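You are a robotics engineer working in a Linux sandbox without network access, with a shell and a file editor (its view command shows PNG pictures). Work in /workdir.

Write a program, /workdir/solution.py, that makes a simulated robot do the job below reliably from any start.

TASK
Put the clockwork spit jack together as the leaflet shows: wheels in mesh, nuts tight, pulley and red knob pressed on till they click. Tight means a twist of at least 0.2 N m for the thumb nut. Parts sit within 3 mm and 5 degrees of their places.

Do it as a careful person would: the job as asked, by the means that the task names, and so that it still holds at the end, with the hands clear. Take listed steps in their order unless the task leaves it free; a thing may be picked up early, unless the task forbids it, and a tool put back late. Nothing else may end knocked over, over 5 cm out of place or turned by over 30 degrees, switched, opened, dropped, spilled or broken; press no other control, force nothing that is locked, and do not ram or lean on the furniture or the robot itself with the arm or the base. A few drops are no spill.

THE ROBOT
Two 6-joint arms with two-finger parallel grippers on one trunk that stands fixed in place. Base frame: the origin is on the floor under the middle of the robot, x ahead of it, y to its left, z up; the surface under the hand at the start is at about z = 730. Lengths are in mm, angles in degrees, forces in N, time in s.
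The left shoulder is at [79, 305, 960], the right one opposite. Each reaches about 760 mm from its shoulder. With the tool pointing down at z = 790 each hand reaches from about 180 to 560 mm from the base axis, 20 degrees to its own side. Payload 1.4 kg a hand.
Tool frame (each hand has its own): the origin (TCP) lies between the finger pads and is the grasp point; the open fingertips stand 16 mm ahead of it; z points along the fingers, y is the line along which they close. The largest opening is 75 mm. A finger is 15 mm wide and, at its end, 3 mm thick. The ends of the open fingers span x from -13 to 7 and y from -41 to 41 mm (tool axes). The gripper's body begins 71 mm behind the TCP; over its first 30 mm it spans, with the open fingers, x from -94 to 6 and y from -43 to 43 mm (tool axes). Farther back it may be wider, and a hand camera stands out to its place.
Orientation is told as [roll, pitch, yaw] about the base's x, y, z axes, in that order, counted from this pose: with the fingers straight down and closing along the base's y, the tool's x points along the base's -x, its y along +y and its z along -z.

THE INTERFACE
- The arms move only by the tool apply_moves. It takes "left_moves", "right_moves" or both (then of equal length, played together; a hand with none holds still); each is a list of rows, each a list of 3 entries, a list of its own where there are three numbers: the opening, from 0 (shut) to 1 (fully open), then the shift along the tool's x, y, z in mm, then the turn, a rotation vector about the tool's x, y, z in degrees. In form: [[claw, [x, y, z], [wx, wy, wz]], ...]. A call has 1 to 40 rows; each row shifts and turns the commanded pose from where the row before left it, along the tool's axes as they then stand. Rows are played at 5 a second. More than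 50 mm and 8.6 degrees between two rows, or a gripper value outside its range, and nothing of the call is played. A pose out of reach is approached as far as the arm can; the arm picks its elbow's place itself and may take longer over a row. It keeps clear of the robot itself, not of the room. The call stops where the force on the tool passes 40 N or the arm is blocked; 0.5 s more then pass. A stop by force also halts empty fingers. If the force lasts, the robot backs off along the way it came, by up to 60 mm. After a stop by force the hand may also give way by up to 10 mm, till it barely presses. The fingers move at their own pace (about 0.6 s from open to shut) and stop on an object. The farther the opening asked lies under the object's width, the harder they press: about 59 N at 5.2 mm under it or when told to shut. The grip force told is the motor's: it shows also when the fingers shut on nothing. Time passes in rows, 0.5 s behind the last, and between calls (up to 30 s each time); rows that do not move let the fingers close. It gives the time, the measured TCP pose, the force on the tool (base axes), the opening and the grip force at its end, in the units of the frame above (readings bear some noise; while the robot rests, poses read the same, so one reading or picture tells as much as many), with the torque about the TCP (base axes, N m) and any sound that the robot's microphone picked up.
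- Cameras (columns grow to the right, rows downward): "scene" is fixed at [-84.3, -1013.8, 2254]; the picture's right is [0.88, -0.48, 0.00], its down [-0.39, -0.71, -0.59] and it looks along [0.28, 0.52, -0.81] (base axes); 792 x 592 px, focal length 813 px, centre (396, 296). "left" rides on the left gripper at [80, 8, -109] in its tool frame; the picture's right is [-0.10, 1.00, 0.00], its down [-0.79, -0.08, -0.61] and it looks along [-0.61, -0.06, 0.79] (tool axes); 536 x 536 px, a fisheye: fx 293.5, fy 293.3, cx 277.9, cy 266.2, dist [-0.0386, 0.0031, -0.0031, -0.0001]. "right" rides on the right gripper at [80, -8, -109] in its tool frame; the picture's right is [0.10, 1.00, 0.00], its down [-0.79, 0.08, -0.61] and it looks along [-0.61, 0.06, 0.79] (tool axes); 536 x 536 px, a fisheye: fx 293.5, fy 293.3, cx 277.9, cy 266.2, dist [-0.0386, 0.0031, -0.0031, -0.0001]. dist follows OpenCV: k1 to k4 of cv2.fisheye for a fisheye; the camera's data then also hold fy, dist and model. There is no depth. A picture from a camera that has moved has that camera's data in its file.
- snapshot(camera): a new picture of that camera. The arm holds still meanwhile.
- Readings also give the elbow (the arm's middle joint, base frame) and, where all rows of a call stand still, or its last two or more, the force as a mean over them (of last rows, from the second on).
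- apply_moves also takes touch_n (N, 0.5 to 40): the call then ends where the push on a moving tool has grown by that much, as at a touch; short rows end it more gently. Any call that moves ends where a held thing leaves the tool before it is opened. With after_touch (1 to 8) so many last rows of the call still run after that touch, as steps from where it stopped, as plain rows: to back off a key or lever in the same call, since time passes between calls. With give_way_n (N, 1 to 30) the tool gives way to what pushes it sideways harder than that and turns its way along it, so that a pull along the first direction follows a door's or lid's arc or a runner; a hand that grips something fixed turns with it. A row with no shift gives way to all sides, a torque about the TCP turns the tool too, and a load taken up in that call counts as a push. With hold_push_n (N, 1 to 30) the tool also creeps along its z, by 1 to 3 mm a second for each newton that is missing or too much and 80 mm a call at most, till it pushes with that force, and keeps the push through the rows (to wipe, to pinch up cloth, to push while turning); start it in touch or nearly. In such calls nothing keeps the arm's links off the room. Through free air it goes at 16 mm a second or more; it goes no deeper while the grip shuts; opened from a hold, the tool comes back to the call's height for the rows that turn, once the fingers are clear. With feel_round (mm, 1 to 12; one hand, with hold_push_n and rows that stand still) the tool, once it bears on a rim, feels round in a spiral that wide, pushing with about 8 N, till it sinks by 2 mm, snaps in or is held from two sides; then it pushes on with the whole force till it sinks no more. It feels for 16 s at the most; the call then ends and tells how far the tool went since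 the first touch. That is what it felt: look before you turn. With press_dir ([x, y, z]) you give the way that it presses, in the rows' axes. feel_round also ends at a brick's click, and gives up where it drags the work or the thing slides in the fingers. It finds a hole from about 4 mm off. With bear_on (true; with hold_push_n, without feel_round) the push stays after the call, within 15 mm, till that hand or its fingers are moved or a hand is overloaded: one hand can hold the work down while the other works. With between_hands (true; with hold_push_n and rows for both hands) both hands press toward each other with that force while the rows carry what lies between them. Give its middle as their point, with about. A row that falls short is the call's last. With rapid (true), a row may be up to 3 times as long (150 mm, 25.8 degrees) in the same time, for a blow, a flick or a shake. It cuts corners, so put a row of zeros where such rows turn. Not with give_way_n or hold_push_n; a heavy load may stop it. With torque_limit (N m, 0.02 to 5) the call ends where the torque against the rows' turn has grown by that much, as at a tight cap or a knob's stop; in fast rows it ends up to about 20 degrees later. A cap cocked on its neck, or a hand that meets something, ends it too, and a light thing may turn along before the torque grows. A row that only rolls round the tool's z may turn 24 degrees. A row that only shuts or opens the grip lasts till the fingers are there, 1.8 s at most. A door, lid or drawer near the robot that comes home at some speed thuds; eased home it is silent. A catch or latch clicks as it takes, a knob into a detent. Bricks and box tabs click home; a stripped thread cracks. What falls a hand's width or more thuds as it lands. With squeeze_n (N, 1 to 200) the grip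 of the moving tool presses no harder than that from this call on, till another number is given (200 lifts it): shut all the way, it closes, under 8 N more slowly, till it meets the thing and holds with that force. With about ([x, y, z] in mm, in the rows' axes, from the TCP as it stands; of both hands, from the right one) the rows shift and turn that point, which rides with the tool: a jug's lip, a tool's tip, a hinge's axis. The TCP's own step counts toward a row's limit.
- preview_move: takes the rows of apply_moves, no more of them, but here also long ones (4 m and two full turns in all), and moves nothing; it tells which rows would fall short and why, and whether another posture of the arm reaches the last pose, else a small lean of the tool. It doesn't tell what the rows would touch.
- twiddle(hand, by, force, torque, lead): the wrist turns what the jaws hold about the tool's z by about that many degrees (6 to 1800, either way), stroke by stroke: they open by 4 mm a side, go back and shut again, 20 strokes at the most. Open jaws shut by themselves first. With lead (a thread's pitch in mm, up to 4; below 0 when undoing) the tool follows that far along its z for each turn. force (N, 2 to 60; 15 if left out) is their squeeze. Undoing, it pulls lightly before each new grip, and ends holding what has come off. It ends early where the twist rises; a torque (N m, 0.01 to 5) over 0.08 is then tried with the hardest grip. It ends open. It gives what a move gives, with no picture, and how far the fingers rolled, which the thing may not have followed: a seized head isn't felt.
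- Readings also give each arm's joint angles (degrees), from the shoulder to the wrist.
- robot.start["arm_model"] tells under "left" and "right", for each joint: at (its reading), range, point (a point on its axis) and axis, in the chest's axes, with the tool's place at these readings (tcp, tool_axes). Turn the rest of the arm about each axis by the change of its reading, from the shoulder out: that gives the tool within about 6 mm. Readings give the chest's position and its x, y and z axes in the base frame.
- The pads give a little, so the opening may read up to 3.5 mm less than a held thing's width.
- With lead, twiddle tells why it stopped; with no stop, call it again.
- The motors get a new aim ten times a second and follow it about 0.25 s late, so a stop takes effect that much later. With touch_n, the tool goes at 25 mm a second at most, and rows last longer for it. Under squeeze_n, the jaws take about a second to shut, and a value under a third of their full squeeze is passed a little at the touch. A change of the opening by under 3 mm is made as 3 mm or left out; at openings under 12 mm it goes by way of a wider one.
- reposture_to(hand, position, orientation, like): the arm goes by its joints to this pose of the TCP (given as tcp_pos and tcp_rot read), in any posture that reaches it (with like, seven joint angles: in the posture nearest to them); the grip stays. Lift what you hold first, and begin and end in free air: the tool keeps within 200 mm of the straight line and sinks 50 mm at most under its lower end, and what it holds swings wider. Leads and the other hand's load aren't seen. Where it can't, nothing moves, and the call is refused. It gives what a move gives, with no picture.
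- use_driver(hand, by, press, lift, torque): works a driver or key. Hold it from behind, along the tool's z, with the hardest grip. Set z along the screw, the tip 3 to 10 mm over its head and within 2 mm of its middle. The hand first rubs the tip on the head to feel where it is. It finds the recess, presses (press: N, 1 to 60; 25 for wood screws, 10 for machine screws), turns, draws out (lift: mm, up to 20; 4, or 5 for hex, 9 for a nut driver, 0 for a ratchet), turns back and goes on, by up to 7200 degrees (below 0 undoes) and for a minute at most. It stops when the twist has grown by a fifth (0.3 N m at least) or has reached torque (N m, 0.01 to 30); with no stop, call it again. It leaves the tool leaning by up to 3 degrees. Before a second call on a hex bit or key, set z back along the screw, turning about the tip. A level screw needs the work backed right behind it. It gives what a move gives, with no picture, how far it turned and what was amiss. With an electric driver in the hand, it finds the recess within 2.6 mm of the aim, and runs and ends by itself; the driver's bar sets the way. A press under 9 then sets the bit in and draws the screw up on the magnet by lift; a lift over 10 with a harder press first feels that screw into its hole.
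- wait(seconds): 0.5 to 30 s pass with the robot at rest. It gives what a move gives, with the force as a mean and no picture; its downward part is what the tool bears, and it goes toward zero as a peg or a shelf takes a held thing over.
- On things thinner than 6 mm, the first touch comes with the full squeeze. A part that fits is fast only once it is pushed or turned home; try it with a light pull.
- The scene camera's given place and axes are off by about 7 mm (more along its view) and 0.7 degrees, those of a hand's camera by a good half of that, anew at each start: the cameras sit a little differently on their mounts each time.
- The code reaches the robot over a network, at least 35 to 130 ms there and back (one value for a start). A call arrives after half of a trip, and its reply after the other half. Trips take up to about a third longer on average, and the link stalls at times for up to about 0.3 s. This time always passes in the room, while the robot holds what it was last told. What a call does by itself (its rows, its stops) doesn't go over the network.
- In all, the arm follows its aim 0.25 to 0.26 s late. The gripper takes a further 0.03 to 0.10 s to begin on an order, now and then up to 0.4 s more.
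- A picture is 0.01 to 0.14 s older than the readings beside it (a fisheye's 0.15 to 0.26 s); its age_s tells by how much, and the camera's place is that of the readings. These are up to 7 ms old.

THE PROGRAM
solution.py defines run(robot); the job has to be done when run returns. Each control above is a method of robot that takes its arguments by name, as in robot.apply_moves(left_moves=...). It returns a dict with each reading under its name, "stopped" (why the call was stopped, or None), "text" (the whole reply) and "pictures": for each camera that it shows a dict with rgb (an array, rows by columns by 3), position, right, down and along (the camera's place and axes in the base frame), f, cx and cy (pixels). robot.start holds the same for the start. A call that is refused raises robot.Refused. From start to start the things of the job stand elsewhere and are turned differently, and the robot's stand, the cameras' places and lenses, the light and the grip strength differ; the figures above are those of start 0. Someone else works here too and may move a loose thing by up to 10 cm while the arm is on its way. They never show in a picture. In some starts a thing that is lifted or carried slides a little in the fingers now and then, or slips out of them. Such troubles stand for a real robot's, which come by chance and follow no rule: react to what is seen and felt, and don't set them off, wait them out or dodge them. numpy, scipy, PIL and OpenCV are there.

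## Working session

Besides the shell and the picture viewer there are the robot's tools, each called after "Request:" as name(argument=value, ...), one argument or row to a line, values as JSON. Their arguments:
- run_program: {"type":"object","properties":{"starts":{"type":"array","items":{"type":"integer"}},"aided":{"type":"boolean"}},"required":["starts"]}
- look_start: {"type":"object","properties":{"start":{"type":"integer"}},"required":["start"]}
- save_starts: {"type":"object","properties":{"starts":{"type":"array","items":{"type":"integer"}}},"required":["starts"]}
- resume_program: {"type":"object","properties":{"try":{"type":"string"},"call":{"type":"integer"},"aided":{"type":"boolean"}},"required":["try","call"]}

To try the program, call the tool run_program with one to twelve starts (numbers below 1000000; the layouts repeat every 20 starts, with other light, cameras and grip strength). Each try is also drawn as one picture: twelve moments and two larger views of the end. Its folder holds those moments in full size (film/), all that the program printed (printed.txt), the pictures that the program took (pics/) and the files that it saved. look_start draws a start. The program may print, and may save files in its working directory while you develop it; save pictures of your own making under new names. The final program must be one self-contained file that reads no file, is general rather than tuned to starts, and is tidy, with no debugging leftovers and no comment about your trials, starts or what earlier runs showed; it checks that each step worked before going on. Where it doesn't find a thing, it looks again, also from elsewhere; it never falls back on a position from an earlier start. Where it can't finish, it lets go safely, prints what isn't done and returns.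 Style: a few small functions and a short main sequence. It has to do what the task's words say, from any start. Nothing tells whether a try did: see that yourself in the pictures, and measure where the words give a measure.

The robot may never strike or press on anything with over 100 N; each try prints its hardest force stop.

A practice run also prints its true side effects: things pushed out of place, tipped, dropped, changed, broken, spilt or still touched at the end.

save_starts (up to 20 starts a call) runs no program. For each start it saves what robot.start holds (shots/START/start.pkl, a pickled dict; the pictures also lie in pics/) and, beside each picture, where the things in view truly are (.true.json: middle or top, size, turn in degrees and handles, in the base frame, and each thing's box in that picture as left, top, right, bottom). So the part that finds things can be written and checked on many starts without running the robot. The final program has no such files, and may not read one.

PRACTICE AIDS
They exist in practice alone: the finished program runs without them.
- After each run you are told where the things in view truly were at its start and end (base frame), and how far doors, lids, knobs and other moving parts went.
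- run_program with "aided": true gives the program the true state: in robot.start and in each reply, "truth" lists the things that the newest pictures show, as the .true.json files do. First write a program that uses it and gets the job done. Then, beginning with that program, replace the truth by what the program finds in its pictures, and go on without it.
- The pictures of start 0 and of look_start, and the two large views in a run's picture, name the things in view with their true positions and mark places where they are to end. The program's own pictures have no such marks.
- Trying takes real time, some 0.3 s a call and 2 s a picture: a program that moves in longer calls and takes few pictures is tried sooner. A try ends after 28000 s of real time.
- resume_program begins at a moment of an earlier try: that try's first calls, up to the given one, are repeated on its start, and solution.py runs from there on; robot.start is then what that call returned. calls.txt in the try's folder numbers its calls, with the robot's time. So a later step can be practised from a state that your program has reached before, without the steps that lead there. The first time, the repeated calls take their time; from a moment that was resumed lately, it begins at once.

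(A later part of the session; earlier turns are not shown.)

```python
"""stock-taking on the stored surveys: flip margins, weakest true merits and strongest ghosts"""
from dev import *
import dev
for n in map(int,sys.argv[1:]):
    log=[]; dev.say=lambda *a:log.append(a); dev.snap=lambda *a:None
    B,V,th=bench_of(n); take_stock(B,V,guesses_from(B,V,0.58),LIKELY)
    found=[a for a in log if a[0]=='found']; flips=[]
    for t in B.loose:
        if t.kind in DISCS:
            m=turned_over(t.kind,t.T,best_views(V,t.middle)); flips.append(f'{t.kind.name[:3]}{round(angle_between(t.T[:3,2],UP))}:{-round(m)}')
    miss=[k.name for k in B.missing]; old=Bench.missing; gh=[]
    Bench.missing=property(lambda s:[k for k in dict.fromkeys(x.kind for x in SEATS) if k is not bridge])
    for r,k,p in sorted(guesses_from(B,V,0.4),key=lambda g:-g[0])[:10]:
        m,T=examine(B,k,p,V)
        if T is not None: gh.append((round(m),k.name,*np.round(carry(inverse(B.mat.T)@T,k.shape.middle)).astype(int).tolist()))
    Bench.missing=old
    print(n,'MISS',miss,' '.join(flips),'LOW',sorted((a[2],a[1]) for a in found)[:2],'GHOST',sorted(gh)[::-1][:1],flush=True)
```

```bash
cd /workdir; cat src/27_kinds.py src/65_plan.py src/80_main.py src/90_run.py
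```

```text
# ---------------------------------------------------------------- the parts, and how they can be held

Grasp = namedtuple("Grasp", "T width flaw")    # the tool's pose in the part's axes, the width held, and what speaks against it
Hold = namedtuple("Hold", "low high width floor azimuths at flaw", defaults=(0, [0], (0, 0), 0))    # an upright band that the pads may take
PAD_POINTS = np.array([[2.0, 0, 13.5], [2, 0, 11], [0, 0, 7], [-1, 0, 2]])
FINGERS_DOWN = np.diag([-1.0, 1.0, -1.0])
ROUND = range(0, 360, 10)


def leaning(azimuth, pitch):
    """The tool's axes with the fingers pointing so far off straight down, toward the azimuth."""
    return turn(UP, azimuth) @ turn([0, 1, 0], -pitch) @ FINGERS_DOWN


class Kind:
    """A sort of part. Spins are the turns about its axis that change nothing, and flip is such a turn end for end."""

    def __init__(self, name, shape, weight, holds, spins=ROUND, flip=None, lean=0):
        self.name, self.shape, self.weight, self.holds, self.flip = name, shape, weight, holds, flip
        self.lean = lean    # degrees off upright from which it still drops on its foot
        self.spins = np.array([pose(R=turn(UP, angle)) for angle in spins])
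        self.twins = self.spins if flip is None else np.concatenate([self.spins, flip @ self.spins])

    def nearest(self, T, like):
        """T at the spin and flip that come nearest to another pose."""
        T = T if self.flip is None or T[:3, 2] @ like[:3, 2] > 0 else T @ self.flip
        M = inverse(T) @ like
        angle, period = np.degrees(np.arctan2(M[1, 0] - M[0, 1], M[0, 0] + M[1, 1])), 360 / len(self.spins)
        return T @ pose(R=turn(UP, angle if len(self.spins) == len(ROUND) else round(angle / period) * period))

    def apart(self, A, B):
        """How far two poses lie apart, in millimetres and degrees."""
        A = self.nearest(A, B)
        return np.linalg.norm(carry(A, self.shape.middle) - carry(B, self.shape.middle)), np.linalg.norm(gap(A, B)[3:])

    @cached_property
    def grasps(self):
        found, tip = [], fingers(0).corners[fingers(0).corners[:, 2] > 0]
        skin = self.shape.skin(2.5 if self.weight < 3 else 5.0)
        for (rank, hold), pitch, pad in product(enumerate(self.holds), range(-140, 141, 10) if self.weight < 3 else range(-20, 61, 10), PAD_POINTS):
            R, middle = leaning(0, pitch), (hold.low + hold.high) / 2
            clear = max(middle, hold.floor + 2 - ((tip - pad) @ R[2]).min())    # a height at which the fingertips keep off the floor
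            for height in {clear, middle} if abs(pitch) > 40 and clear > middle + 2 else {clear}:
                line = pad + np.outer(np.arange(hold.low, hold.high, 0.5) - height, R[2])
                contact = 0.5 * (fingers(0).distance(line + [0, 1, 0]) < 0).sum()
                for azimuth in hold.azimuths if contact >= 4 else []:
                    T = pose([*hold.at, height], leaning(azimuth, pitch)) @ pose(-pad)
                    points = carry(inverse(T), skin)
                    if fingers(round(hold.width) + 5).distance(points).min() > 1 and WRIST.distance(points).min() > 5:
                        found.append(Grasp(T, hold.width, hold.flaw + 0.3 * rank + 6 / contact + pad[2] / 20 + 1.5 * (pad[2] > 12)))
        return found


OVER = turn([1, 0, 0], 180)
frame = Kind("frame", FRAME, 12.3, [Hold(28, 58, 6, 22, ROUND[::2], PINS[0])], [0])
barrel = Kind("spring barrel", BARREL, 2.0, [Hold(34, 55, 16, 26)], lean=15)
large_wheel = Kind("large wheel", LARGE_WHEEL, 1.0, [Hold(37, 55, 15.6, 33), Hold(55, 69, 9.8, 55)])
small_wheel = Kind("small wheel", SMALL_WHEEL, 0.7, [Hold(38, 55, 15.6, 39), Hold(8, 24, 12.6)])
fly = Kind("fly", FLY, 0.5, [Hold(43, 55, 12.4, 43.5, (0, 180)), Hold(43, 55, 42.4, 0, (90, 270)), Hold(8, 30, 12.4, 0, ROUND[::2])], (0, 180))
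pillar = Kind("pillar", PILLAR, 0.5, [Hold(28, 56, 15.6), Hold(49, 56, 15.8), Hold(22, 34, 15.2)], flip=pose([0, 0, 56], OVER))
bridge = Kind("bridge", BRIDGE, 3.0, [Hold(0, 4.9, 37.3, -12, (0, 180), (-22, 0.2)), Hold(4.9, 26.2, 9.6, 5, ROUND[::2], BELL_POST, 3)], [0])
nut = Kind("thumb nut", NUT, 0.4, [Hold(4, 15, 25.2, 1)], lean=15)
ratchet = Kind("ratchet", RATCHET, 0.3, [Hold(0, 9, 31.6, 0, (0, 30, 60))], range(0, 360, 90), lean=30)
pawl = Kind("pawl", PAWL, 0.1, [Hold(0, 9, 12, 0, (0, 180, 20, 200, -20, 160, 40, 220)), Hold(0, 9, 28.3, 0, (90, 270), (8.1, 0), 2)], [0], lean=15)
key = Kind("key", KEY, 0.3, [Hold(25, 38, 4.6, 25, (0, 180)), Hold(0, 20, 12.4, 0, (0, 90, 180, 270)), Hold(26, 36, 44.8, 0, (90, 270))], (0, 180))
pulley = Kind("pulley", PULLEY, 0.1, [Hold(0, 13, 30.2)], lean=30)
bell = Kind("bell", BELL, 0.8, [Hold(19.6, 30.4, 15.8, 19.5), Hold(0, 8, 49)], lean=30)
knob = Kind("red knob", KNOB, 0.05, [Hold(0, 12, 13.2)], lean=15)

# A part's place in the frame's axes. Lead is how far it goes down from its peg's tip, sink how much of that it goes unforced,
# and catch how far off the tip it still slips over it.
Seat = namedtuple("Seat", "kind at height lead sink catch yaws", defaults=[7, 1.7, (0,)])
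SEATS = [Seat(barrel, ARBOR, PLATE, 81.5), Seat(large_wheel, PINS[0], PLATE, 46), Seat(small_wheel, PINS[1], PLATE, 46),
         Seat(fly, PINS[2], PLATE, 46, yaws=range(0, 180, 15)), *[Seat(pillar, at, PLATE, 72.2) for at in STUDS],
         Seat(bridge, (0, 0), DECK - 4.9, 25), *[Seat(nut, at, DECK, 11.3, 5) for at in STUDS],
         Seat(ratchet, ARBOR, DECK, 21, catch=1.0), Seat(pawl, PAWL_PIN, DECK, 13, yaws=(-25,)), Seat(key, ARBOR, DECK + 9, 12, catch=0.8),
         Seat(pulley, PINS[0], DECK + 1.5, 8.5, 6.5), Seat(bell, BELL_POST, DECK + 4, 19), Seat(knob, BELL_POST, DECK + 34, 5.8, 4.5)]
# ---------------------------------------------------------------- choosing grasps

Stop = namedtuple("Stop", "poses extra rise final")    # poses to put a part in next, and what each costs from there on
TO_WRIST = unit(np.array([-44.0, 0, -215]))    # a push along this line doesn't bend the wrist
REGRASP = 4.0    # what one more move costs
SITE = np.array([310, 0])    # where both hands work with ease
LEDGES = [(ARBOR[0] - 20, 0, PLATE + 23.5), (15, 0, DECK), (-88, 13, DECK)]    # on the barrel and on the bridge


def hardship(arm, relief, grasps, poses, rise, pushed=False, least=-1.0):
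    """How awkward each of the grasps is with the part at each of the poses."""
    tools = poses[None] @ np.array([grasp.T for grasp in grasps])[:, None]
    cost = np.full(tools.shape[:2], np.inf)
    for width in {grasp.width for grasp in grasps}:
        ok = np.array([grasp.width == width for grasp in grasps])[:, None] & (tools[..., 2, 2] < -0.3) & (np.abs(tools[..., 2, 1]) < 0.55)
        ok[ok] = carry_all(tools[ok], WRIST.corners[::2])[..., 2].min(1) > TABLE_TOP + 6
        ease = np.minimum(arm.ease(tools[ok]), arm.ease(pose([0, 0, rise]) @ tools[ok]) + 2)
        ok[ok] = ease > 4
        ease, tool = ease[ease > 4], tools[ok]
        room = relief.hand_room(tool, width + GAPS[0])
        room[room < 1] = np.maximum(room[room < 1], np.minimum(relief.hand_room(tool[room < 1], width + GAPS[-1]), 2) / 2 - 0.5)
        aslant = (25 if pushed else 1) * (1 - (tool[:, 2, :3] @ TO_WRIST) ** 2)
        cost[ok] = np.where(room >= least, (12 / ease) ** 2 + 2 / np.maximum(room, 1) + 3 * np.maximum(1 - room, 0) + aslant + 8 * tool[:, 2, 1] ** 2, np.inf)
    return cost + sum(REGRASP * (np.linalg.norm((tools - T) * [1, 1, 1, 0.02], axis=(2, 3)) < 0.7) for T in arm.shunned)


def taking(bench, relief, kind, poses):
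    """For each arm and grasp: what it costs to take a part at the best of some poses that are all the same, and that pose."""
    cost = np.concatenate([hardship(arm, relief, kind.grasps, poses, 25) for arm in bench.arms])
    return cost.min(1) + np.tile([grasp.flaw for grasp in kind.grasps], 2), poses[cost.argmin(1)]


def leaving(bench, relief, kind, stop):
    """For each arm and grasp, what it costs to put a part at a stop."""
    return np.concatenate([hardship(arm, relief, kind.grasps, stop.poses, stop.rise, stop.final) + stop.extra for arm in bench.arms]).min(1)


def resting(shape, spot, R):
    """The pose in which a thing with these axes touches down with its middle over the spot."""
    middle = R @ shape.middle
    return pose([spot[0] - middle[0], spot[1] - middle[1], spot[2] - (shape.corners @ R[2]).min()], R)


def rests(thing, spots, lying, risk=0.0):
    """Stops on the spots: upright or nearly; if lying, also as the part lies now, and a disc on its edge."""
    kind, yaws = thing.kind, [turn(UP, yaw) for yaw in range(0, 360, 30)]
    axes = yaws[:max(1, 12 // len(kind.spins))]
    if lying:
        axes = axes + [yaw @ thing.T[:3, :3] for yaw in yaws if not upright(thing.T, 40)]
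        axes = axes + [yaw @ ON_EDGE for yaw in yaws if kind.lean and thing.T[2, 2] < -0.5]
    for spot, R in product(spots, axes):
        tilts = [tilt for tilt in (0, -15, 15, -30, 30) if abs(tilt) <= kind.lean]
        spins = [spin for spin in kind.spins[:, :3, :3] if R[2, 2] > 0.7 or abs((R @ spin)[2, 1]) < 0.3 or len(kind.spins) < 5]
        poses = [resting(kind.shape, spot, R @ spin @ turn([0, 1, 0], tilt)) for tilt in tilts for spin in spins]
        yield Stop(np.array(poses), np.repeat(risk + (spot[2] < MAT_TOP - 1) + np.abs(tilts) / 10, len(spins)), 25, False)


def free_spots(bench, without, half=55):
    """Level places with room round them, handy for either arm: on the mat, where parts show best, and on the table."""
    top = bench.relief(without).tops[0].reshape(Relief.SIZE)[::3, ::3]
    places = np.dstack([np.stack(np.indices(top.shape), -1) * 3.0 + Relief.LOW, top])
    on_table = (np.abs(carry(inverse(bench.mat.T), places)[..., :2]) < TABLE_HALF - half - 20).all(-1)
    window = cv2.getStructuringElement(cv2.MORPH_ELLIPSE, (2 * (half // 3) + 1,) * 2)
    free = on_table & (cv2.dilate(top, window) - cv2.erode(top, window) < 1) & (np.linalg.norm(places[..., :2] - SITE, axis=2) > 230)
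    floors = [places[free & (np.abs(top - height) < 1)] for height in (MAT_TOP, TABLE_TOP)]
    return [floor[np.linalg.norm((floor[:, :2] - [330, y]) * [1, 0.6], axis=1).argmin()] for floor in floors if len(floor) for y in (280, -280)]


def ledges(bench, thing):
    """Free places on the jack, where a slim part can be stood up with the hand far aslant."""
    relief, foot = bench.relief(thing), thing.shape.corners[thing.shape.corners[:, 2] < 16]
    spots = carry(bench.frame.T, LEDGES)
    return [spot for spot in spots if relief.room(pose(spot + UP)[None], foot)[0] > 0 > relief.room(pose(spot - UP)[None], np.zeros((1, 3)))[0]]


def plan(bench, thing, goal):
    """The arm and grasp that begin the easiest way to bring a part to the goal, and the stops on such ways."""
    kind, stops = thing.kind, [goal]
    first, starts = taking(bench, bench.relief(), kind, thing.T @ kind.twins)
    relief = bench.relief(without=thing)
    onward = leaving(bench, relief, kind, goal)
    if (first + onward).min() > 2.2 * REGRASP and kind is not frame:
        stages = [*rests(thing, free_spots(bench, thing), True), *rests(thing, ledges(bench, thing), False, REGRASP)]
        puts, takes = [leaving(bench, relief, kind, stop) for stop in stages], [taking(bench, relief, kind, stop.poses[stop.extra == stop.extra.min()])[0] for stop in stages]
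        for _ in range(3):
            further = [REGRASP + (take + onward).min() for take in takes]
            onward = np.min([onward] + [put + cost for put, cost in zip(puts, further)], 0)
        stops += [stop._replace(extra=stop.extra + cost) for stop, cost in zip(stages, further)]
    best = np.argmin(first + onward)
    say('plan', kind.name, round(angle_between(thing.T[:3, 2], UP)), 'cost', first[best].round(1), onward[best].round(1), len(stops))
    if not np.isfinite(first[best] + onward[best]):
        raise Stuck(f"no grasp brings the {kind.name} to its place")
    thing.T = starts[best]
    return bench.arms[best // len(kind.grasps)], kind.grasps[best % len(kind.grasps)], stops


def next_stop(bench, arm, stops):
    """The best of the stops for a part as it lies in the hand, and its pose there."""
    grasp, relief = Grasp(inverse(arm.held), round(arm.width + 1), 0), bench.relief()
    costs = [hardship(arm, relief, [grasp], stop.poses, stop.rise, stop.final, -3)[0] + stop.extra for stop in stops]
    stop, cost = min(zip(stops, costs), key=lambda pair: pair[1].min())
    say('next', stop.final, cost.min().round(1), round(angle_between(stop.poses[cost.argmin()][:3, 2], UP)))
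    if not np.isfinite(cost.min()):
        raise Stuck(f"the {arm.thing.kind.name} can't be put down as it is held")
    arm.wish = stop.poses[cost.argmin()] @ grasp.T
    return stop, stop.poses[cost.argmin()]
# ---------------------------------------------------------------- the job

TRIES = 12    # for each step


def whole_jack():
    return Shape(FRAME.placed(pose()), *[seat.kind.shape.placed(seat_pose(pose(), seat, seat.yaws[0])) for seat in SEATS])


def footing(T, point):
    """How far a point lies outside the frame's plate, with the frame at T."""
    return np.linalg.norm(np.maximum(np.abs(carry(inverse(T), point)[:2]) - FRAME.corners.max(0)[:2], 0))


def in_the_way(bench, site):
    """A loose part that would lie too near the jack on this site to be taken up with ease."""
    for thing in bench.loose:
        distance = footing(site, thing.middle) - thing.shape.radius
        if distance < 100:
            plain = taking(bench, bench.relief(), thing.kind, thing.T @ thing.kind.twins)[0].min()
            beside = taking(bench, Relief([bench.mat, Thing(whole_jack(), site), *bench.loose]), thing.kind, thing.T @ thing.kind.twins)[0].min()
            if distance < 12 or beside > plain + REGRASP:
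                return thing


def choose_site(bench):
    """The frame's place for the work: on the bare table within easy reach of both hands, with few parts in the way."""
    sites = [pose([x, y, TABLE_TOP], turn(UP, heading(bench.mat.T[:3, 0]) - 90)) for x in range(280, 351, 5) for y in range(-60, 61, 10)]
    sites = [T for T in sites if 70 - TABLE_HALF[0] < carry(inverse(bench.mat.T), T[:3, 3])[0] < -195]
    return min(sites, key=lambda T: np.linalg.norm(T[:2, 3] - SITE) / 60
               + sum(np.clip((60 - footing(T, thing.middle)) / 30, 0, 1) for thing in bench.loose))


def bring_frame(bench):
    """Clears a place in front of the robot and carries the frame there."""
    site = choose_site(bench)
    while thing := in_the_way(bench, site):
        stops = list(rests(thing, free_spots(bench, thing), False))
        aside = Stop(np.concatenate([stop.poses for stop in stops]), np.concatenate([stop.extra for stop in stops]), 25, False)
        arm = fetch(bench, lambda: thing, aside)
        put_down(bench, arm, next_stop(bench, arm, [aside])[1])
    yaws = np.arange(0, 360, 15)
    poses = np.array([site @ pose(R=turn(UP, yaw)) for yaw in yaws])
    free = (bench.relief(bench.frame).room(poses, FRAME.skin(6.0)) > 4) | (yaws % 180 == 0)
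    goal = Stop(poses[free], np.where(yaws % 180, 3 * REGRASP + np.abs(wrap(yaws, 180)) / 10, yaws / 90)[free], 45, False)
    while min(frame.apart(bench.frame.T, T) @ np.array([1, 4]) for T in poses[::12]) > 40:
        arm = fetch(bench, lambda: bench.frame, goal)
        put_down(bench, arm, next_stop(bench, arm, [goal])[1])
        follow_jack(bench, arm.look())


def part_for(bench, seat):
    """The handiest loose part for a seat."""
    if not any(thing.kind is seat.kind for thing in bench.loose):
        search(bench, seat.kind)
    place = seat_pose(bench.frame.T, seat)[:3, 3]
    return min((thing for thing in bench.loose if thing.kind is seat.kind), key=lambda thing: np.linalg.norm(thing.middle - place))


def fill(bench, seat):
    """Puts a part on a seat and makes it fast."""
    if not any(thing.seat == seat for thing in bench.seated):
        mount(bench, fetch(bench, lambda: part_for(bench, seat), seat_stop(bench, seat)), seat)
    if seat.kind is nut:
        screw_down(bench, next(thing for thing in bench.seated if thing.seat == seat))


def persist(bench, step, *arguments):
    """Does a step, beginning anew with empty hands where something goes amiss."""
    for arm in bench.arms:
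        arm.wish, arm.shunned = None, []
    for tries in range(TRIES):
        try:
            if tries:
                recover(bench)
            return step(bench, *arguments)
        except Stuck as trouble:
            say('TROUBLE', trouble)
            if tries == TRIES - 1:
                raise
def run(robot):
    bench = Bench(robot)
    try:
        get_bearings(bench)
        persist(bench, bring_frame)
        for seat in SEATS:
            persist(bench, fill, seat)
    except (Stuck, robot.Refused) as trouble:
        print(f"Not done, as {trouble}:", ", ".join(seat.kind.name for seat in SEATS if seat not in [thing.seat for thing in bench.seated]))
        with suppress(Stuck):
            recover(bench)
    for arm in bench.arms:
        with suppress(Stuck):
            bench.park(arm)
```

```bash
cd /workdir; pkill -INT -f ghost.py; sleep 2; tail -30 v/g1.txt; cat src/62_look.py; cat dev.py
```

```text
0 MISS [] pul0:78 thu0:70 thu0:62 thu0:52 rat48:63 red0:48 LOW [(46, 'pillar'), (47, 'ratchet')] GHOST [(40, 'fly', -224, -554, 12)]
# ---------------------------------------------------------------- finding things

SURE, LIKELY = 30, 14    # merits of a match
DISCS = {nut: 9.5, ratchet: 4.5, pulley: 6.5, knob: 7}    # parts that look much the same turned over about this height
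ROUND_FRAME = [((-120, 120, 250), -60), ((-220, 0, 200), 0), ((-100, -60, 260), 60), ((-40, 200, 230), 60), ((-200, 150, 330), -30), ((-60, 40, 240), -90)]


def overlaps(kind, T, bodies):
    """Whether a part at this pose would lie inside one of the bodies."""
    points = carry(T, kind.shape.skin(4.0))
    return any((shape.distance(carry(inverse(B), points)) < -1).mean() > 0.08 for shape, B in bodies)


def squared(T, views):
    """The ratchet's pose, turned by whole teeth till its square hole lies as the views show it."""
    flat, corners = np.add.outer(np.arange(-8, 8.1, 0.4), 1j * np.arange(-8, 8.1, 0.4)), 0
    for view in views:
        seen = fit(RATCHET, T, [view], np.array([1.5, 1.5, 1, 0.5, 0.5, 1]), (2, 1.5, 1, 0.7))[0]
        face = np.dstack([flat.real, flat.imag, np.full(flat.shape, 9.0 * (carry(inverse(T), view.eye)[2] > 4.5))])
        grey = sample(view.rgb, view.project(carry(seen, face))).mean(2)
        hollow = np.abs(grey - np.median(grey[np.abs(flat) > 5.5])) * (np.abs(flat) < 6)
        hollow = np.minimum(hollow, np.median(hollow[np.abs(flat) < 3]))
        offset = flat - np.average(flat, weights=hollow ** 2 + 1e-9)
        corners -= (hollow * np.exp(4j * np.angle(offset) - (np.abs(offset) - 3.7) ** 2 / 1.6)).sum()
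    return T @ pose(R=turn(UP, 30 * round(np.angle(corners, deg=True) / 120)))


def borne_out(kind, T, view):
    """How much the finer edges of a disc speak for its pose, and the shade in its bore if that is open below only."""
    T = fit(kind.shape, T, [view], np.array([1.5, 1.5, 1.5, 4, 4, 4]), (2, 1.5, 1, 1, 0.7, 0.7))[0]
    found, count = view.pull(kind.shape, T, (), 0.7)[2:]
    ring = np.array([turn(UP, angle)[:, 0] for angle in range(0, 360, 30)]) * kind.shape.radius
    bore, face = np.median(sample(view.rgb, view.project(carry(T, [0.12 * ring, 0.5 * ring]))).mean(2), 1)
    shown = kind in (pulley, knob) and unit(T[:3, 3] - view.eye) @ T[:3, 2] > 0.25
    return found - 0.3 * count + shown * 30 * (min(np.log((face + 5) / (bore + 5)), 0.6) - 0.25)


def turned_over(kind, T, views):
    """By how much the views bear out a disc's pose better if it is turned over."""
    over = [T @ pose([0, 0, 2 * DISCS[kind]], OVER @ turn(UP, yaw)) for yaw in (0, 10, 20)[:3 if kind is ratchet else 1]]
    poses = [fit(kind.shape, guess, views, np.array([2, 2, 2, 6, 6, 6]), (2, 1.5, 1, 1))[0] for guess in [T, *over]]
    merits = [sum(borne_out(kind, guess, view) for view in views) + 3 * guess[2, 2] for guess in poses]
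    say('way up', kind.name, round(angle_between(T[:3, 2], UP)), len(views), np.round(merits))
    return max(merits[1:]) - merits[0]


def examine(bench, kind, point, views):
    """How much speaks for a part that lies anyhow near a point, and its pose."""
    views, bodies, R = best_views(views, point), bench.bodies_near(point), attitudes(kind)
    floors = [MAT_TOP + BLOCKS[2]] * (kind is bridge) + bench.floors(point)
    merit, T = recognise(kind, R, point, floors, views, bodies) if views else (0, None)
    if merit > LIKELY / 2 and kind in DISCS and turned_over(kind, T, views) > 0:
        merit, T = recognise(kind, R[R[:, :, 2] @ T[:3, 2] < -0.9], carry(T, kind.shape.middle), floors, views, bodies)
    if T is None or overlaps(kind, T, bodies + [(MAT_SHAPE, raised(bench.mat.T, -2)), (LEAFLET, bench.mat.T)]):
        return 0, None
    T = raised(T, max(0, TABLE_TOP - carry(T, kind.shape.corners)[:, 2].min()))
    return merit, squared(T, views) if kind is ratchet else kind.nearest(T, pose()) if kind is pillar else T


def confirm(bench, thing, views):
    """How much speaks for a thing lying about as it did, and its pose now."""
    R = np.array([turn(UP, angle) @ thing.T[:3, :3] for angle in (0, -5, 5, -10, 10)])
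    merit, T = recognise(thing.kind, R, thing.middle, [carry(thing.T, thing.shape.corners)[:, 2].min()], views, bench.bodies_near(thing.middle, thing))
    return (0, None) if T is None else (merit, thing.kind.nearest(T, thing.T))


def guesses_from(bench, views, clear):
    """For each heap in the views that is so clear, the best match of each missing kind: its rough merit, kind and middle."""
    grid = carry(bench.mat.T, np.stack(np.meshgrid(np.arange(-330, 125, 3), np.arange(-550, 551, 3), [0], indexing="ij"), -1)[:, :, 0])
    heaps, found = clutter(views, grid, [bench.mat.body] + [thing.body for thing in bench.things]), []
    peaks = (heaps == cv2.dilate(heaps, np.ones((7, 7)))) & (heaps > clear)
    for centre in grid[1:-1, 1:-1][peaks[1:-1, 1:-1]] + 13 * UP:
        bodies = bench.bodies_near(centre)
        if all(shape.distance(carry(inverse(T), centre - np.outer([0, 6, 20], UP))).min() > 9 for shape, T in bodies):
            clues = [Evidence(view, centre, bodies) for view in best_views(views, centre)]
            for kind in bench.missing if clues else []:
                poses, scores = matches(kind, attitudes(kind), bench.floors(centre), clues)
                found.append((0.55 * scores[0], kind, carry(poses[0], kind.shape.middle)))
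    return found


def take_stock(bench, views, guesses, least):
    """Adds those of the missing parts that the views show near the guesses, the surest first."""
    queue = [(*guess, None, None) for guess in guesses]
    while queue := sorted((entry for entry in queue if entry[0] > least and entry[1] in bench.missing), key=lambda entry: entry[0]):
        merit, kind, point, T, neighbours = queue.pop()
        bodies = bench.bodies_near(point, reach=45)
        if neighbours == len(bodies):
            bench.things.append(Thing(kind.shape, T, kind))
            bench.things[-1].sure = upright(T, 2) and merit > SURE
            say('found', kind.name, round(merit), point, round(angle_between(T[:3, 2], UP)))
        elif all(shape.distance(carry(inverse(B), point[None]))[0] > 2 for shape, B in bodies):
            merit, T = examine(bench, kind, point, views)
            if T is not None:
                point = carry(T, kind.shape.middle)
                queue.append((merit, kind, point, T, len(bench.bodies_near(point, reach=45))))


def review(bench, views):
    """Forgets the loose parts that the views show to be gone."""
    for thing in bench.loose:
        near = [view for view in best_views(views, thing.middle, 4) if np.linalg.norm(view.eye - thing.middle) < 320]
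        if len(near) > 1 and sum(view.sees(thing.middle[None], bench.bodies_near(thing.middle, thing))[0] for view in near) > 1:
            merit = confirm(bench, thing, near)[0]
            say('review', thing.kind.name, round(merit))
            if merit < LIKELY:
                bench.things.remove(thing)


def survey(bench, depths):
    """Pictures of the whole length of the mat, at these distances beyond its middle."""
    views = []
    for arm in bench.arms[::-1]:
        side = np.sign(arm.base[1])
        for row, y in enumerate((70, 250, 430)):
            for column, x in enumerate(depths[::(-1) ** row]):
                for aside in (-100, 100)[::(-1) ** column]:
                    views += bench.look_at(arm, carry(bench.mat.T, [x, side * y, 0]), np.array([-60 if aside * x > 0 else 20, side * aside, 215]))
    return views


def look_round(bench, point, height):
    """Pictures of a point from four sides."""
    arm = min(bench.arms, key=lambda arm: np.linalg.norm(arm.base - point))
    outward = heading(point - arm.base)
    offsets = [turn(UP, outward + angle) @ [0.55 * height, 0, height] for angle in (30, 120, 210, 300)]
    return [steadied(view, bench.mat) for offset in offsets for view in bench.look_at(arm, point, offset)]


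def inspect(bench, thing):
    """Looks closely at a part whose pose is in doubt."""
    views = look_round(bench, thing.middle, 160)
    bench.things.remove(thing)
    merit, T = examine(bench, thing.kind, thing.middle, views)
    if merit > LIKELY:
        merit, T = max((merit, T), examine(bench, thing.kind, carry(T, thing.shape.middle), views), key=lambda found: found[0])
    say('inspect', thing.kind.name, round(merit), T is not None and (thing.kind.apart(T, thing.T), round(angle_between(T[:3, 2], UP))))
    snap(views[0], thing.middle, thing.shape.radius + 25, [(thing.shape, thing.T if T is None else T)], f'inspect {merit:.0f}')
    if merit < LIKELY:
        bench.lost[thing.kind] = thing.middle
        raise Stuck(f"the {thing.kind.name} isn't where it was")
    thing.T, thing.sure = T, True
    bench.things.append(thing)


def find_jack(bench):
    """Looks for the frame, with all that sits on it, round the place where it last was."""
    kind, middle = Kind("jack", bench.jack(), frame.weight, [], [0]), bench.frame.middle
    views, tried = look_round(bench, middle, 260), []
    for x, y in product(range(-110, 111, 55), repeat=2):
        clues = [Evidence(view, middle + [x, y, 0], (), cell_for(kind)) for view in views]
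        poses, scores = matches(kind, attitudes(kind), (MAT_TOP, TABLE_TOP), clues)
        tried.append((scores[0], poses[0]))
    fits = [fit(kind.shape, T, views, np.array([6, 6, 6, 3, 3, 4]), (6, 4, 3, 2, 1.5, 1, 1)) for _, T in sorted(tried, key=lambda pair: -pair[0])[:5]]
    T, share, _ = max(fits, key=lambda found: found[1])
    say('find jack', [round(f[1], 2) for f in fits], gap(T, bench.frame.T))
    snap(views[0], carry(T, FRAME.middle), 140, [(kind.shape, T)], f'refound {share:.2f}')
    if share < 0.3:
        raise Stuck("the frame is nowhere to be seen")
    bench.move_jack(level(T, min(MAT_TOP, TABLE_TOP, key=lambda floor: abs(floor - T[2, 3]))) if upright(T, 2) else T)
    bench.frame.sure = True


def search(bench, kind):
    """Looks for a part: round the place where it was lost, then all over the table."""
    views, count = [], len([thing for thing in bench.things if thing.kind is kind])
    stages = [(lambda: look_round(bench, np.r_[bench.lost.pop(kind)[:2], MAT_TOP], 215), 0.5, SURE)] * (kind in bench.lost)
    for look, clear, least in stages + [(lambda: [steadied(view, bench.mat) for view in survey(bench, (-230, -100, 60))], 0.58, SURE), (list, 0.4, LIKELY)]:
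        views += look()
        review(bench, views)
        take_stock(bench, views, guesses_from(bench, views, clear), least)
        if len([thing for thing in bench.things if thing.kind is kind]) > count:
            return
    raise Stuck(f"a {kind.name} is nowhere to be seen")


def recalibrate(bench, views, sightings):
    calibrate(bench.arms, sightings)
    for view in views:
        view.arm.own(view, view.q, view.width)


def first_sight(bench):
    """Finds each camera's place on its mount, and about where the frame stands."""
    best = (None, 0.0)
    for x, y in (540, 60), (560, 220), (640, 0):
        for arm in bench.arms:
            side = np.sign(arm.base[1])
            for view in bench.look_at(arm, np.array([x, side * y, MAT_TOP]), np.array([-170, side * 120, 290])):
                arm.grip(15)
                find_mount(arm, [view, arm.look()])
                best = max(best, find_frame(arm.own(view, view.q, view.width)), key=lambda found: found[1])
        if best[1] > 0.4:
            return best[0][:3, 3]
    raise Stuck("the frame is nowhere to be seen")


def get_bearings(bench):
    """Calibrates the arms and their cameras on the frame and the mat, and takes stock of the parts."""
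    target, views = first_sight(bench) + 20 * UP, []
    for arm, (offset, roll) in product(bench.arms, ROUND_FRAME):
        side = np.sign(arm.base[1])
        views += bench.look_at(arm, target, np.multiply(offset, [1, side, 1]), roll * side)
    found = [(view, T, information) for view in views for T, share, information in [find_frame(view)] if share > 0.4]
    found = [(view, T, information) for view, T, information in found if sum(T[:3, 0] @ other[:3, 0] for _, other, _ in found) > 0]
    if len(found) < 4:
        raise Stuck("the frame doesn't show clearly")
    bench.frame.T = level(found[0][1], MAT_TOP)
    recalibrate(bench, views, [Sighting(view, bench.frame, inverse(view.T) @ T, information) for view, T, information in found])
    recalibrate(bench, views, sightings_of(bench.frame, views))
    bench.mat.T = find_mat(views, bench.frame.T[:3, 3])[0]
    views += survey(bench, (-100, 60))
    for _ in range(2):
        near = [view for view in views if np.linalg.norm(view.eye - bench.frame.middle) < 400]
        recalibrate(bench, views, sightings_of(bench.frame, near) + sightings_of(bench.mat, views, [bench.frame.body]))
    for arm in bench.arms:
        arm.white = white_of([view for view in views if view.arm is arm][-6:], bench.mat)
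    bench.things, bench.frame.sure, views = [bench.frame], True, [steadied(view, bench.mat) for view in views]
    take_stock(bench, views, [(np.inf, bridge, carry(bench.mat.T, BLOCKS))], SURE)
    take_stock(bench, views, guesses_from(bench, views, 0.58), LIKELY)
import glob,pickle,sys,json,time
import numpy as np,cv2
np.set_printoptions(precision=2,suppress=True,linewidth=200)
import os
try: os.remove("/workdir/v/m.png")
except OSError: pass
for _f in sorted(glob.glob('/workdir/src/[0-8]*.py')): exec(compile(open(_f).read(),_f,'exec'))
def crop(v,c,half=50,scale=5,things=(),blockers=(),gamma=0.75,aspect=1.0,dots=True):
    """upright pinhole crop around world point c with model edges drawn"""
    c=np.array(c,float); z=unit(c-v.eye); x=unit(np.cross(z,UP)) if abs(z[2])<0.97 else unit(np.cross(z,-v.T[:3,1])*-1); y=np.cross(z,x)
    H=int(2*half*scale); W=int(H*aspect)
    a,b=np.meshgrid((np.arange(W)-W/2)/scale,(np.arange(H)-H/2)/scale)
    im=cv2.remap(v.rgb,v.project(c+a[...,None]*x+b[...,None]*y).astype(np.float32),None,cv2.INTER_CUBIC)
    im=(255*(im/255)**gamma).astype(np.uint8); L=np.linalg.norm(c-v.eye)
    for k,(s,T) in enumerate(things):
        P=v.trace(s,T,[t for j,t in enumerate(things) if j!=k]+list(blockers),2.0)[0]-v.eye
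        for p in P:
            u=int(round((p@x/(p@z)*L*scale+W/2))); w=int(round((p@y/(p@z)*L*scale+H/2)))
            if 0<=u<W-1 and 0<=w<H-1: im[w:w+(2 if scale>3 else 1),u:u+(2 if scale>3 else 1)]=[(0,255,0),(255,0,255),(0,255,255),(255,0,0)][k%4]
    return im
def tile(ims,cols,out='/workdir/v/m.png',labels=None):
    h=max(i.shape[0] for i in ims); w=max(i.shape[1] for i in ims); W=np.zeros((h*((len(ims)+cols-1)//cols),w*min(cols,len(ims)),3),np.uint8)
    for k,i in enumerate(ims):
        W[k//cols*h:k//cols*h+i.shape[0],k%cols*w:k%cols*w+i.shape[1]]=i
        if labels is not None: cv2.putText(W,str(labels[k]),(k%cols*w+2,k//cols*h+12),0,0.42,(255,255,0),1)
    cv2.imwrite(out,W[...,::-1])
def edge_ids(shape,T,eye,spacing):
    a,b,n1,n2=shape.edges.transpose(1,0,2); look=carry(inverse(T),eye)-a
    one,two=(look*n1).sum(1)>0,(look*n2).sum(1)>0; ids=np.nonzero((one!=two)|(shape.sharp&one))[0]
    ends=np.cumsum(np.linalg.norm(np.cross((b-a)[ids],unit(look[ids])),axis=1)); at=np.arange(spacing/2,ends[-1],spacing); i=np.searchsorted(ends,at)
    return ids[i],1-(ends[i]-at)/np.diff(np.r_[0,ends])[i]
def fit_dims(make,x,obs,blurs=(2,1.5,1,1,.7,.7,.7),prior=2.0,free=None,cams=False):
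    """make(x)->Shape ; obs: list of [T, [views], dof(6)] ; fits x and each T (and view poses if cams)"""
    x=np.array(x,float); x0=x.copy(); n=len(x); free=np.arange(n) if free is None else np.array(free)
    for blur in blurs:
        m=len(free); cache={}
        def shapes(key):
            if key not in cache:
                mk=(lambda y:make(y)) if key is None else (lambda y:make(y,key))
                S=mk(x); cache[key]=S,[(mk(x+0.01*np.eye(n)[j]).edges[:,:2]-S.edges[:,:2])*100 for j in free]
            return cache[key]
        groups=[(o,[v]) for o in obs for v in o[1]] if cams else [(o,o[1]) for o in obs]
        Hs=np.eye(m)/prior**2; gs=(x0-x)[free]/prior**2; back=[]; tot=[0,0]
        for o,vs in groups:
            T=o[0]; H=np.zeros((m+6,m+6)); g=np.zeros(m+6)
            for v in vs:
                S,dS=shapes(getattr(v,'key',None))
                size=np.linalg.norm(carry(T,S.middle)-v.eye)/v.focal[0]; ids,sh=edge_ids(S,T,v.eye,2*size)
                P=carry(T,S.edges[ids,0]*(1-sh[:,None])+S.edges[ids,1]*sh[:,None]); ok=v.sees(P,[(S,T)]+list(o[3] if len(o)>3 else []))
                if getattr(v,'ok',None) is not None: ok&=sample(v.ok,v.project(P)[None])[0]>250
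                if ok.sum()<8: continue
                ids,sh=ids[ok],sh[ok]; P=P[ok]; al=unit(S.edges[ids,1]-S.edges[ids,0])@T[:3,:3].T
                px=v.project(P); rt=v.project(P+0.01*np.eye(3)[:,None])*100-px*100; nr=unit(np.einsum('kni,nk->ni',rt,al))[:,::-1]*[1,-1]; rt=np.einsum('kni,ni->nk',rt,nr)
                off,cl=v.edges_near(px,nr,int(3*blur+1)); od=cl*np.exp(-.5*(off/blur)**2); w=od.sum(1)/(od.sum(1)+.25); ms=(od*off).sum(1)/(od.sum(1)+1e-9)
                Jd=np.array([(((d[ids,0]*(1-sh[:,None])+d[ids,1]*sh[:,None])@T[:3,:3].T)*rt).sum(1) for d in dS]).reshape(m,len(ids)).T
                J=np.c_[Jd,rt,np.radians(np.cross(P-T[:3,3],rt))]; sc=J.T*w/(2*blur)**2; H+=sc@J; g+=sc@ms; tot[0]+=od.max(1).sum(); tot[1]+=len(P)
            H[m:,m:]+=np.diag(1/np.array(o[2],float)**2); Hi=np.linalg.inv(H[m:,m:])
            Hs+=H[:m,:m]-H[:m,m:]@Hi@H[m:,:m]; gs+=g[:m]-H[:m,m:]@Hi@g[m:]; back.append((o,vs,Hi,H[m:,:m],g[m:]))
        dx=np.linalg.solve(Hs,gs); x[free]+=dx
        for o,vs,Hi,B,g in back:
            T2=nudged(o[0],Hi@(g-B@dx))
            if cams: vs[0].T=o[0]@inverse(T2)@vs[0].T
            else: o[0]=T2
    print('score',tot[0]/tot[1],'sd',np.sqrt(np.diag(np.linalg.inv(Hs))))
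    return x
class Fake:
    def __init__(s,start): s.start=start
def arms_of(start): return {s:Arm(Fake(start),s) for s in ('left','right')}
def gridim(im,u0,v0,sc,step=10,su=1,sv=1):
    im=im.copy()
    for k in range(-300,301,step):
        u=int((k-u0)*sc*su); v=int((k-v0)*sc*sv)
        if 0<=u<im.shape[1]: im[::3,u]=(0,255,0); cv2.putText(im,str(k),(u+1,10),0,0.35,(0,255,255),1)
        if 0<=v<im.shape[0]: im[v,::3]=(0,255,0); cv2.putText(im,str(k),(1,v-1),0,0.35,(0,255,255),1)
    return im

def load(path,show=True):
    """calibrated views of a data run"""
    st,log=pickle.load(open(path+'/log.pkl','rb')); A=arms_of(st)
    for l in log: l['v']=A[l['side']].own(View(l['pic']),l['q'],l['width'])
    for side,a in A.items(): find_mount(a,[l['v'] for l in log if l['tag']=='claw' and l['side']==side])
    S=[]; V=[l['v'] for l in log if l['tag']=='frame']
    for v in V:
        v.arm.own(v,v.q,v.width); T,sc,H=find_frame(v)
        if sc>.45: S.append((v,inverse(v.T)@T,H))
    for it in range(3):
        F,m,sd=calibrate(list(A.values()),S); old={s[0]:s[1] for s in S}; R=[sight(v.arm.own(v,v.q,v.width),[F]+([v.T@old[v]] if v in old else [])) for v in V]; S=[r[0] for r in R if r[1]>.45]
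    F,m,sd=calibrate(list(A.values()),S)
    if show: print(path,F[:3,3],turn_of(F)[2:],[(t['centre'],t['yaw']) for t in st['truth'] if 'frame' in t['name']],'\n',m,np.array([r[1] for r in R]),'\n',A['left'].fault,A['right'].fault)
    for l in log: A[l['side']].own(l['v'],l['q'],l['width'])
    return st,log,A,F,S
def truthW(st,F):
    t=[t for t in st['truth'] if 'frame' in t['name']][0]; return F@inverse(pose([*t['centre'][:2],742],turn(UP,t['yaw'])))
def partviews(runs=('009_start3','009_start13','008_start3','008_start13','008_start12','008_start8')):
    f='/workdir/v/pv.pkl'; out=[]
    for r in runs:
        st,log,A,F,S=load('/workdir/runs/'+r,False); W=truthW(st,F)
        for t in st['truth']:
            c=carry(W,t['centre']); vs=sorted([l['v'] for l in log if l['v'].sees(c[None])[0] and l['v'].inside(l['v'].project(c),25)],key=lambda v:np.linalg.norm(v.eye-c))
            out.append(dict(run=r,name=t['name'],c=c,yaw=t['yaw']+heading(W[:3,0]),tilt=t.get('tilt',0),views=vs,t=t))
    return out
def load2(path):
    """raw views of a data2 run"""
    st,log=pickle.load(open(path+'/log2.pkl','rb')); A=arms_of(st)
    fs=[f for f in sorted(glob.glob(path+'/pics/*.png')) if '/000_' not in f]; assert len(fs)==len(log)
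    for l,f in zip(log,fs):
        p=dict(st['pictures'][l['side']]); p['rgb']=cv2.imread(f)[...,::-1].copy()
        l['v']=A[l['side']].own(View(p),l['q'],l['width'])
    return st,log,A
def calib2(path):
    st,log,A=load2(path)
    for side,a in A.items(): find_mount(a,[l['v'] for l in log if l['tag']=='claw' and l['side']==side])
    V=[l['v'] for l in log if l['tag']=='frame']; fr=Thing(FRAME,None,frame); S=[]
    R=[(v,*find_frame(v.arm.own(v,v.q,v.width))) for v in V]; R=[r for r in R if r[2]>.45]
    way=unit(sum(r[1][:3,0]*r[2] for r in R)); R=[r for r in R if r[1][:3,0]@way>.9]; fr.T=level(R[0][1],742)
    calibrate(list(A.values()),[Sighting(v,fr,inverse(v.T)@T,H) for v,T,sc,H in R])
    for l in log: A[l['side']].own(l['v'],l['q'],l['width'])
    m=calibrate(list(A.values()),sightings_of(fr,V))
    for l in log: A[l['side']].own(l['v'],l['q'],l['width'])
    return st,log,A,fr
NAMES={'spring barrel':barrel,'large wheel':large_wheel,'small wheel':small_wheel,'fan fly':fly,'steel pillar':pillar,'brass bridge':bridge,'ratchet':ratchet,'steel pawl':pawl,'winding key':key,'bronze bell':bell,'thumb nut':nut,'boxwood pulley':pulley,'bell knob':knob,'jack frame':frame}
def rundir(n): return sorted(glob.glob(f'/workdir/runs/02[678]_start{n}'))[-1]
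def truth_of(st,log):
    out=[]
    for th in [st['truth']]+[l['truth'] for l in log]:
        for t in th:
            if t['name'] in NAMES and not any(o['name']==t['name'] and np.linalg.norm(np.subtract(o['centre'],t['centre']))<5 for o in out): out.append(t)
    return out
def cached(n,redo=False):
    """views calibrated on frame and mat; truth in the calibrated world"""
    f=f'/workdir/v/C{n}.pkl'
    if redo or not os.path.exists(f):
        st,log,A,fr=calib2(rundir(n)); V=[l['v'] for l in log if l['tag']!='claw']; mat=Thing(MAT_SHAPE,find_mat(V,fr.T[:3,3])[0])
        for it in range(2):
            m=calibrate(list(A.values()),sightings_of(fr,[v for v in V if np.linalg.norm(v.eye-fr.middle)<400])+sightings_of(mat,V,[fr.body]))
            for l in log: A[l['side']].own(l['v'],l['q'],l['width'])
        print(n,len(m),np.percentile(m,[25,50,75,90]),flush=True)
        pickle.dump(({k:(a.fault,a.mount_seen) for k,a in A.items()},fr.T,mat.T),open(f,'wb'))
    st,log,A=load2(rundir(n)); F,frT,matT=pickle.load(open(f,'rb'))
    for k,a in A.items(): a.fault,a.mount_seen=F[k]
    V=[A[l['side']].own(l['v'],l['q'],l['width']) for l in log if l['tag']!='claw']; th=truth_of(st,log)
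    t=[t for t in th if 'frame' in t['name']][0]; R=matT[:3,:3]; W=pose(frT[:3,3]-R@[*t['centre'][:2],742],R); W[2,3]=0
    for t in th: t['c']=carry(W,t['centre']); t['kind']=NAMES[t['name']]; t['yaw']+=heading(W[:3,0])
    return A,V,frT,matT,th
def scene(n):
    A,V,F,M,th=cached(n)
    for v,T in zip(V,pickle.load(open(f'/workdir/v/T{n}.pkl','rb'))): v.T=T
    return A,V,F,M,th
def say(*a): pass
def snap(*a): pass
def bench_of(n):
    A,V,F,M,th=scene(n); B=Bench.__new__(Bench); B.arms=list(A.values()); B.mat=Thing(MAT_SHAPE,M); B.frame=Thing(FRAME,F,frame); B.known=(None,None); B.lost={}
    B.things=[B.frame,Thing(BRIDGE,pickle.load(open(f'/workdir/v/P{n}.pkl','rb'))[1],bridge)]
    for a in B.arms: a.white=white_of([v for v in V if v.arm is a][-6:],B.mat)
    return B,V,th
K={k.name:k for k in NAMES.values()}
def stock(n):
    A,V,F,M,th=cached(n); B=Bench.__new__(Bench); B.arms=list(A.values()); B.mat=Thing(MAT_SHAPE,M); B.frame=Thing(FRAME,F,frame); B.known=(None,None); B.lost={}
    B.things=[B.frame]+[Thing(K[k].shape,T,K[k]) for k,T in pickle.load(open(f'/workdir/v/S{n}.pkl','rb')) if k!='frame']; return B,V,th
```

```bash
cd /workdir; ps aux | grep ghost.py | head -3; tail -n 5 v/g1.txt; pkill -9 -f ghost.py; export OMP_NUM_THREADS=1 OPENBLAS_NUM_THREADS=1; timeout 200 python3 -X faulthandler -c "
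import faulthandler,sys; faulthandler.dump_traceback_later(150,exit=True)
sys.argv=['x','1']; exec(open('ghost.py').read())" 2>&1 | tail -20
```

```text
agent     8703  0.0  0.0   4324  2644 ?        S    00:08   0:00 grep ghost.py
0 MISS [] pul0:78 thu0:70 thu0:62 thu0:52 rat48:63 red0:48 LOW [(46, 'pillar'), (47, 'ratchet')] GHOST [(40, 'fly', -224, -554, 12)]
Timeout (0:02:30)!
Thread 0x00007f1e84cb9780 (most recent call first):
  File "/workdir/src/10_geometry.py", line 17 in turn_of
  File "/workdir/src/10_geometry.py", line 45 in gap
  File "/workdir/src/27_kinds.py", line 34 in apart
  File "/workdir/src/57_find.py", line 140 in <genexpr>
  File "/workdir/src/57_find.py", line 140 in recognise
  File "/workdir/src/62_look.py", line 51 in examine
  File "<string>", line 14 in <module>
  File "<string>", line 3 in <module>
```

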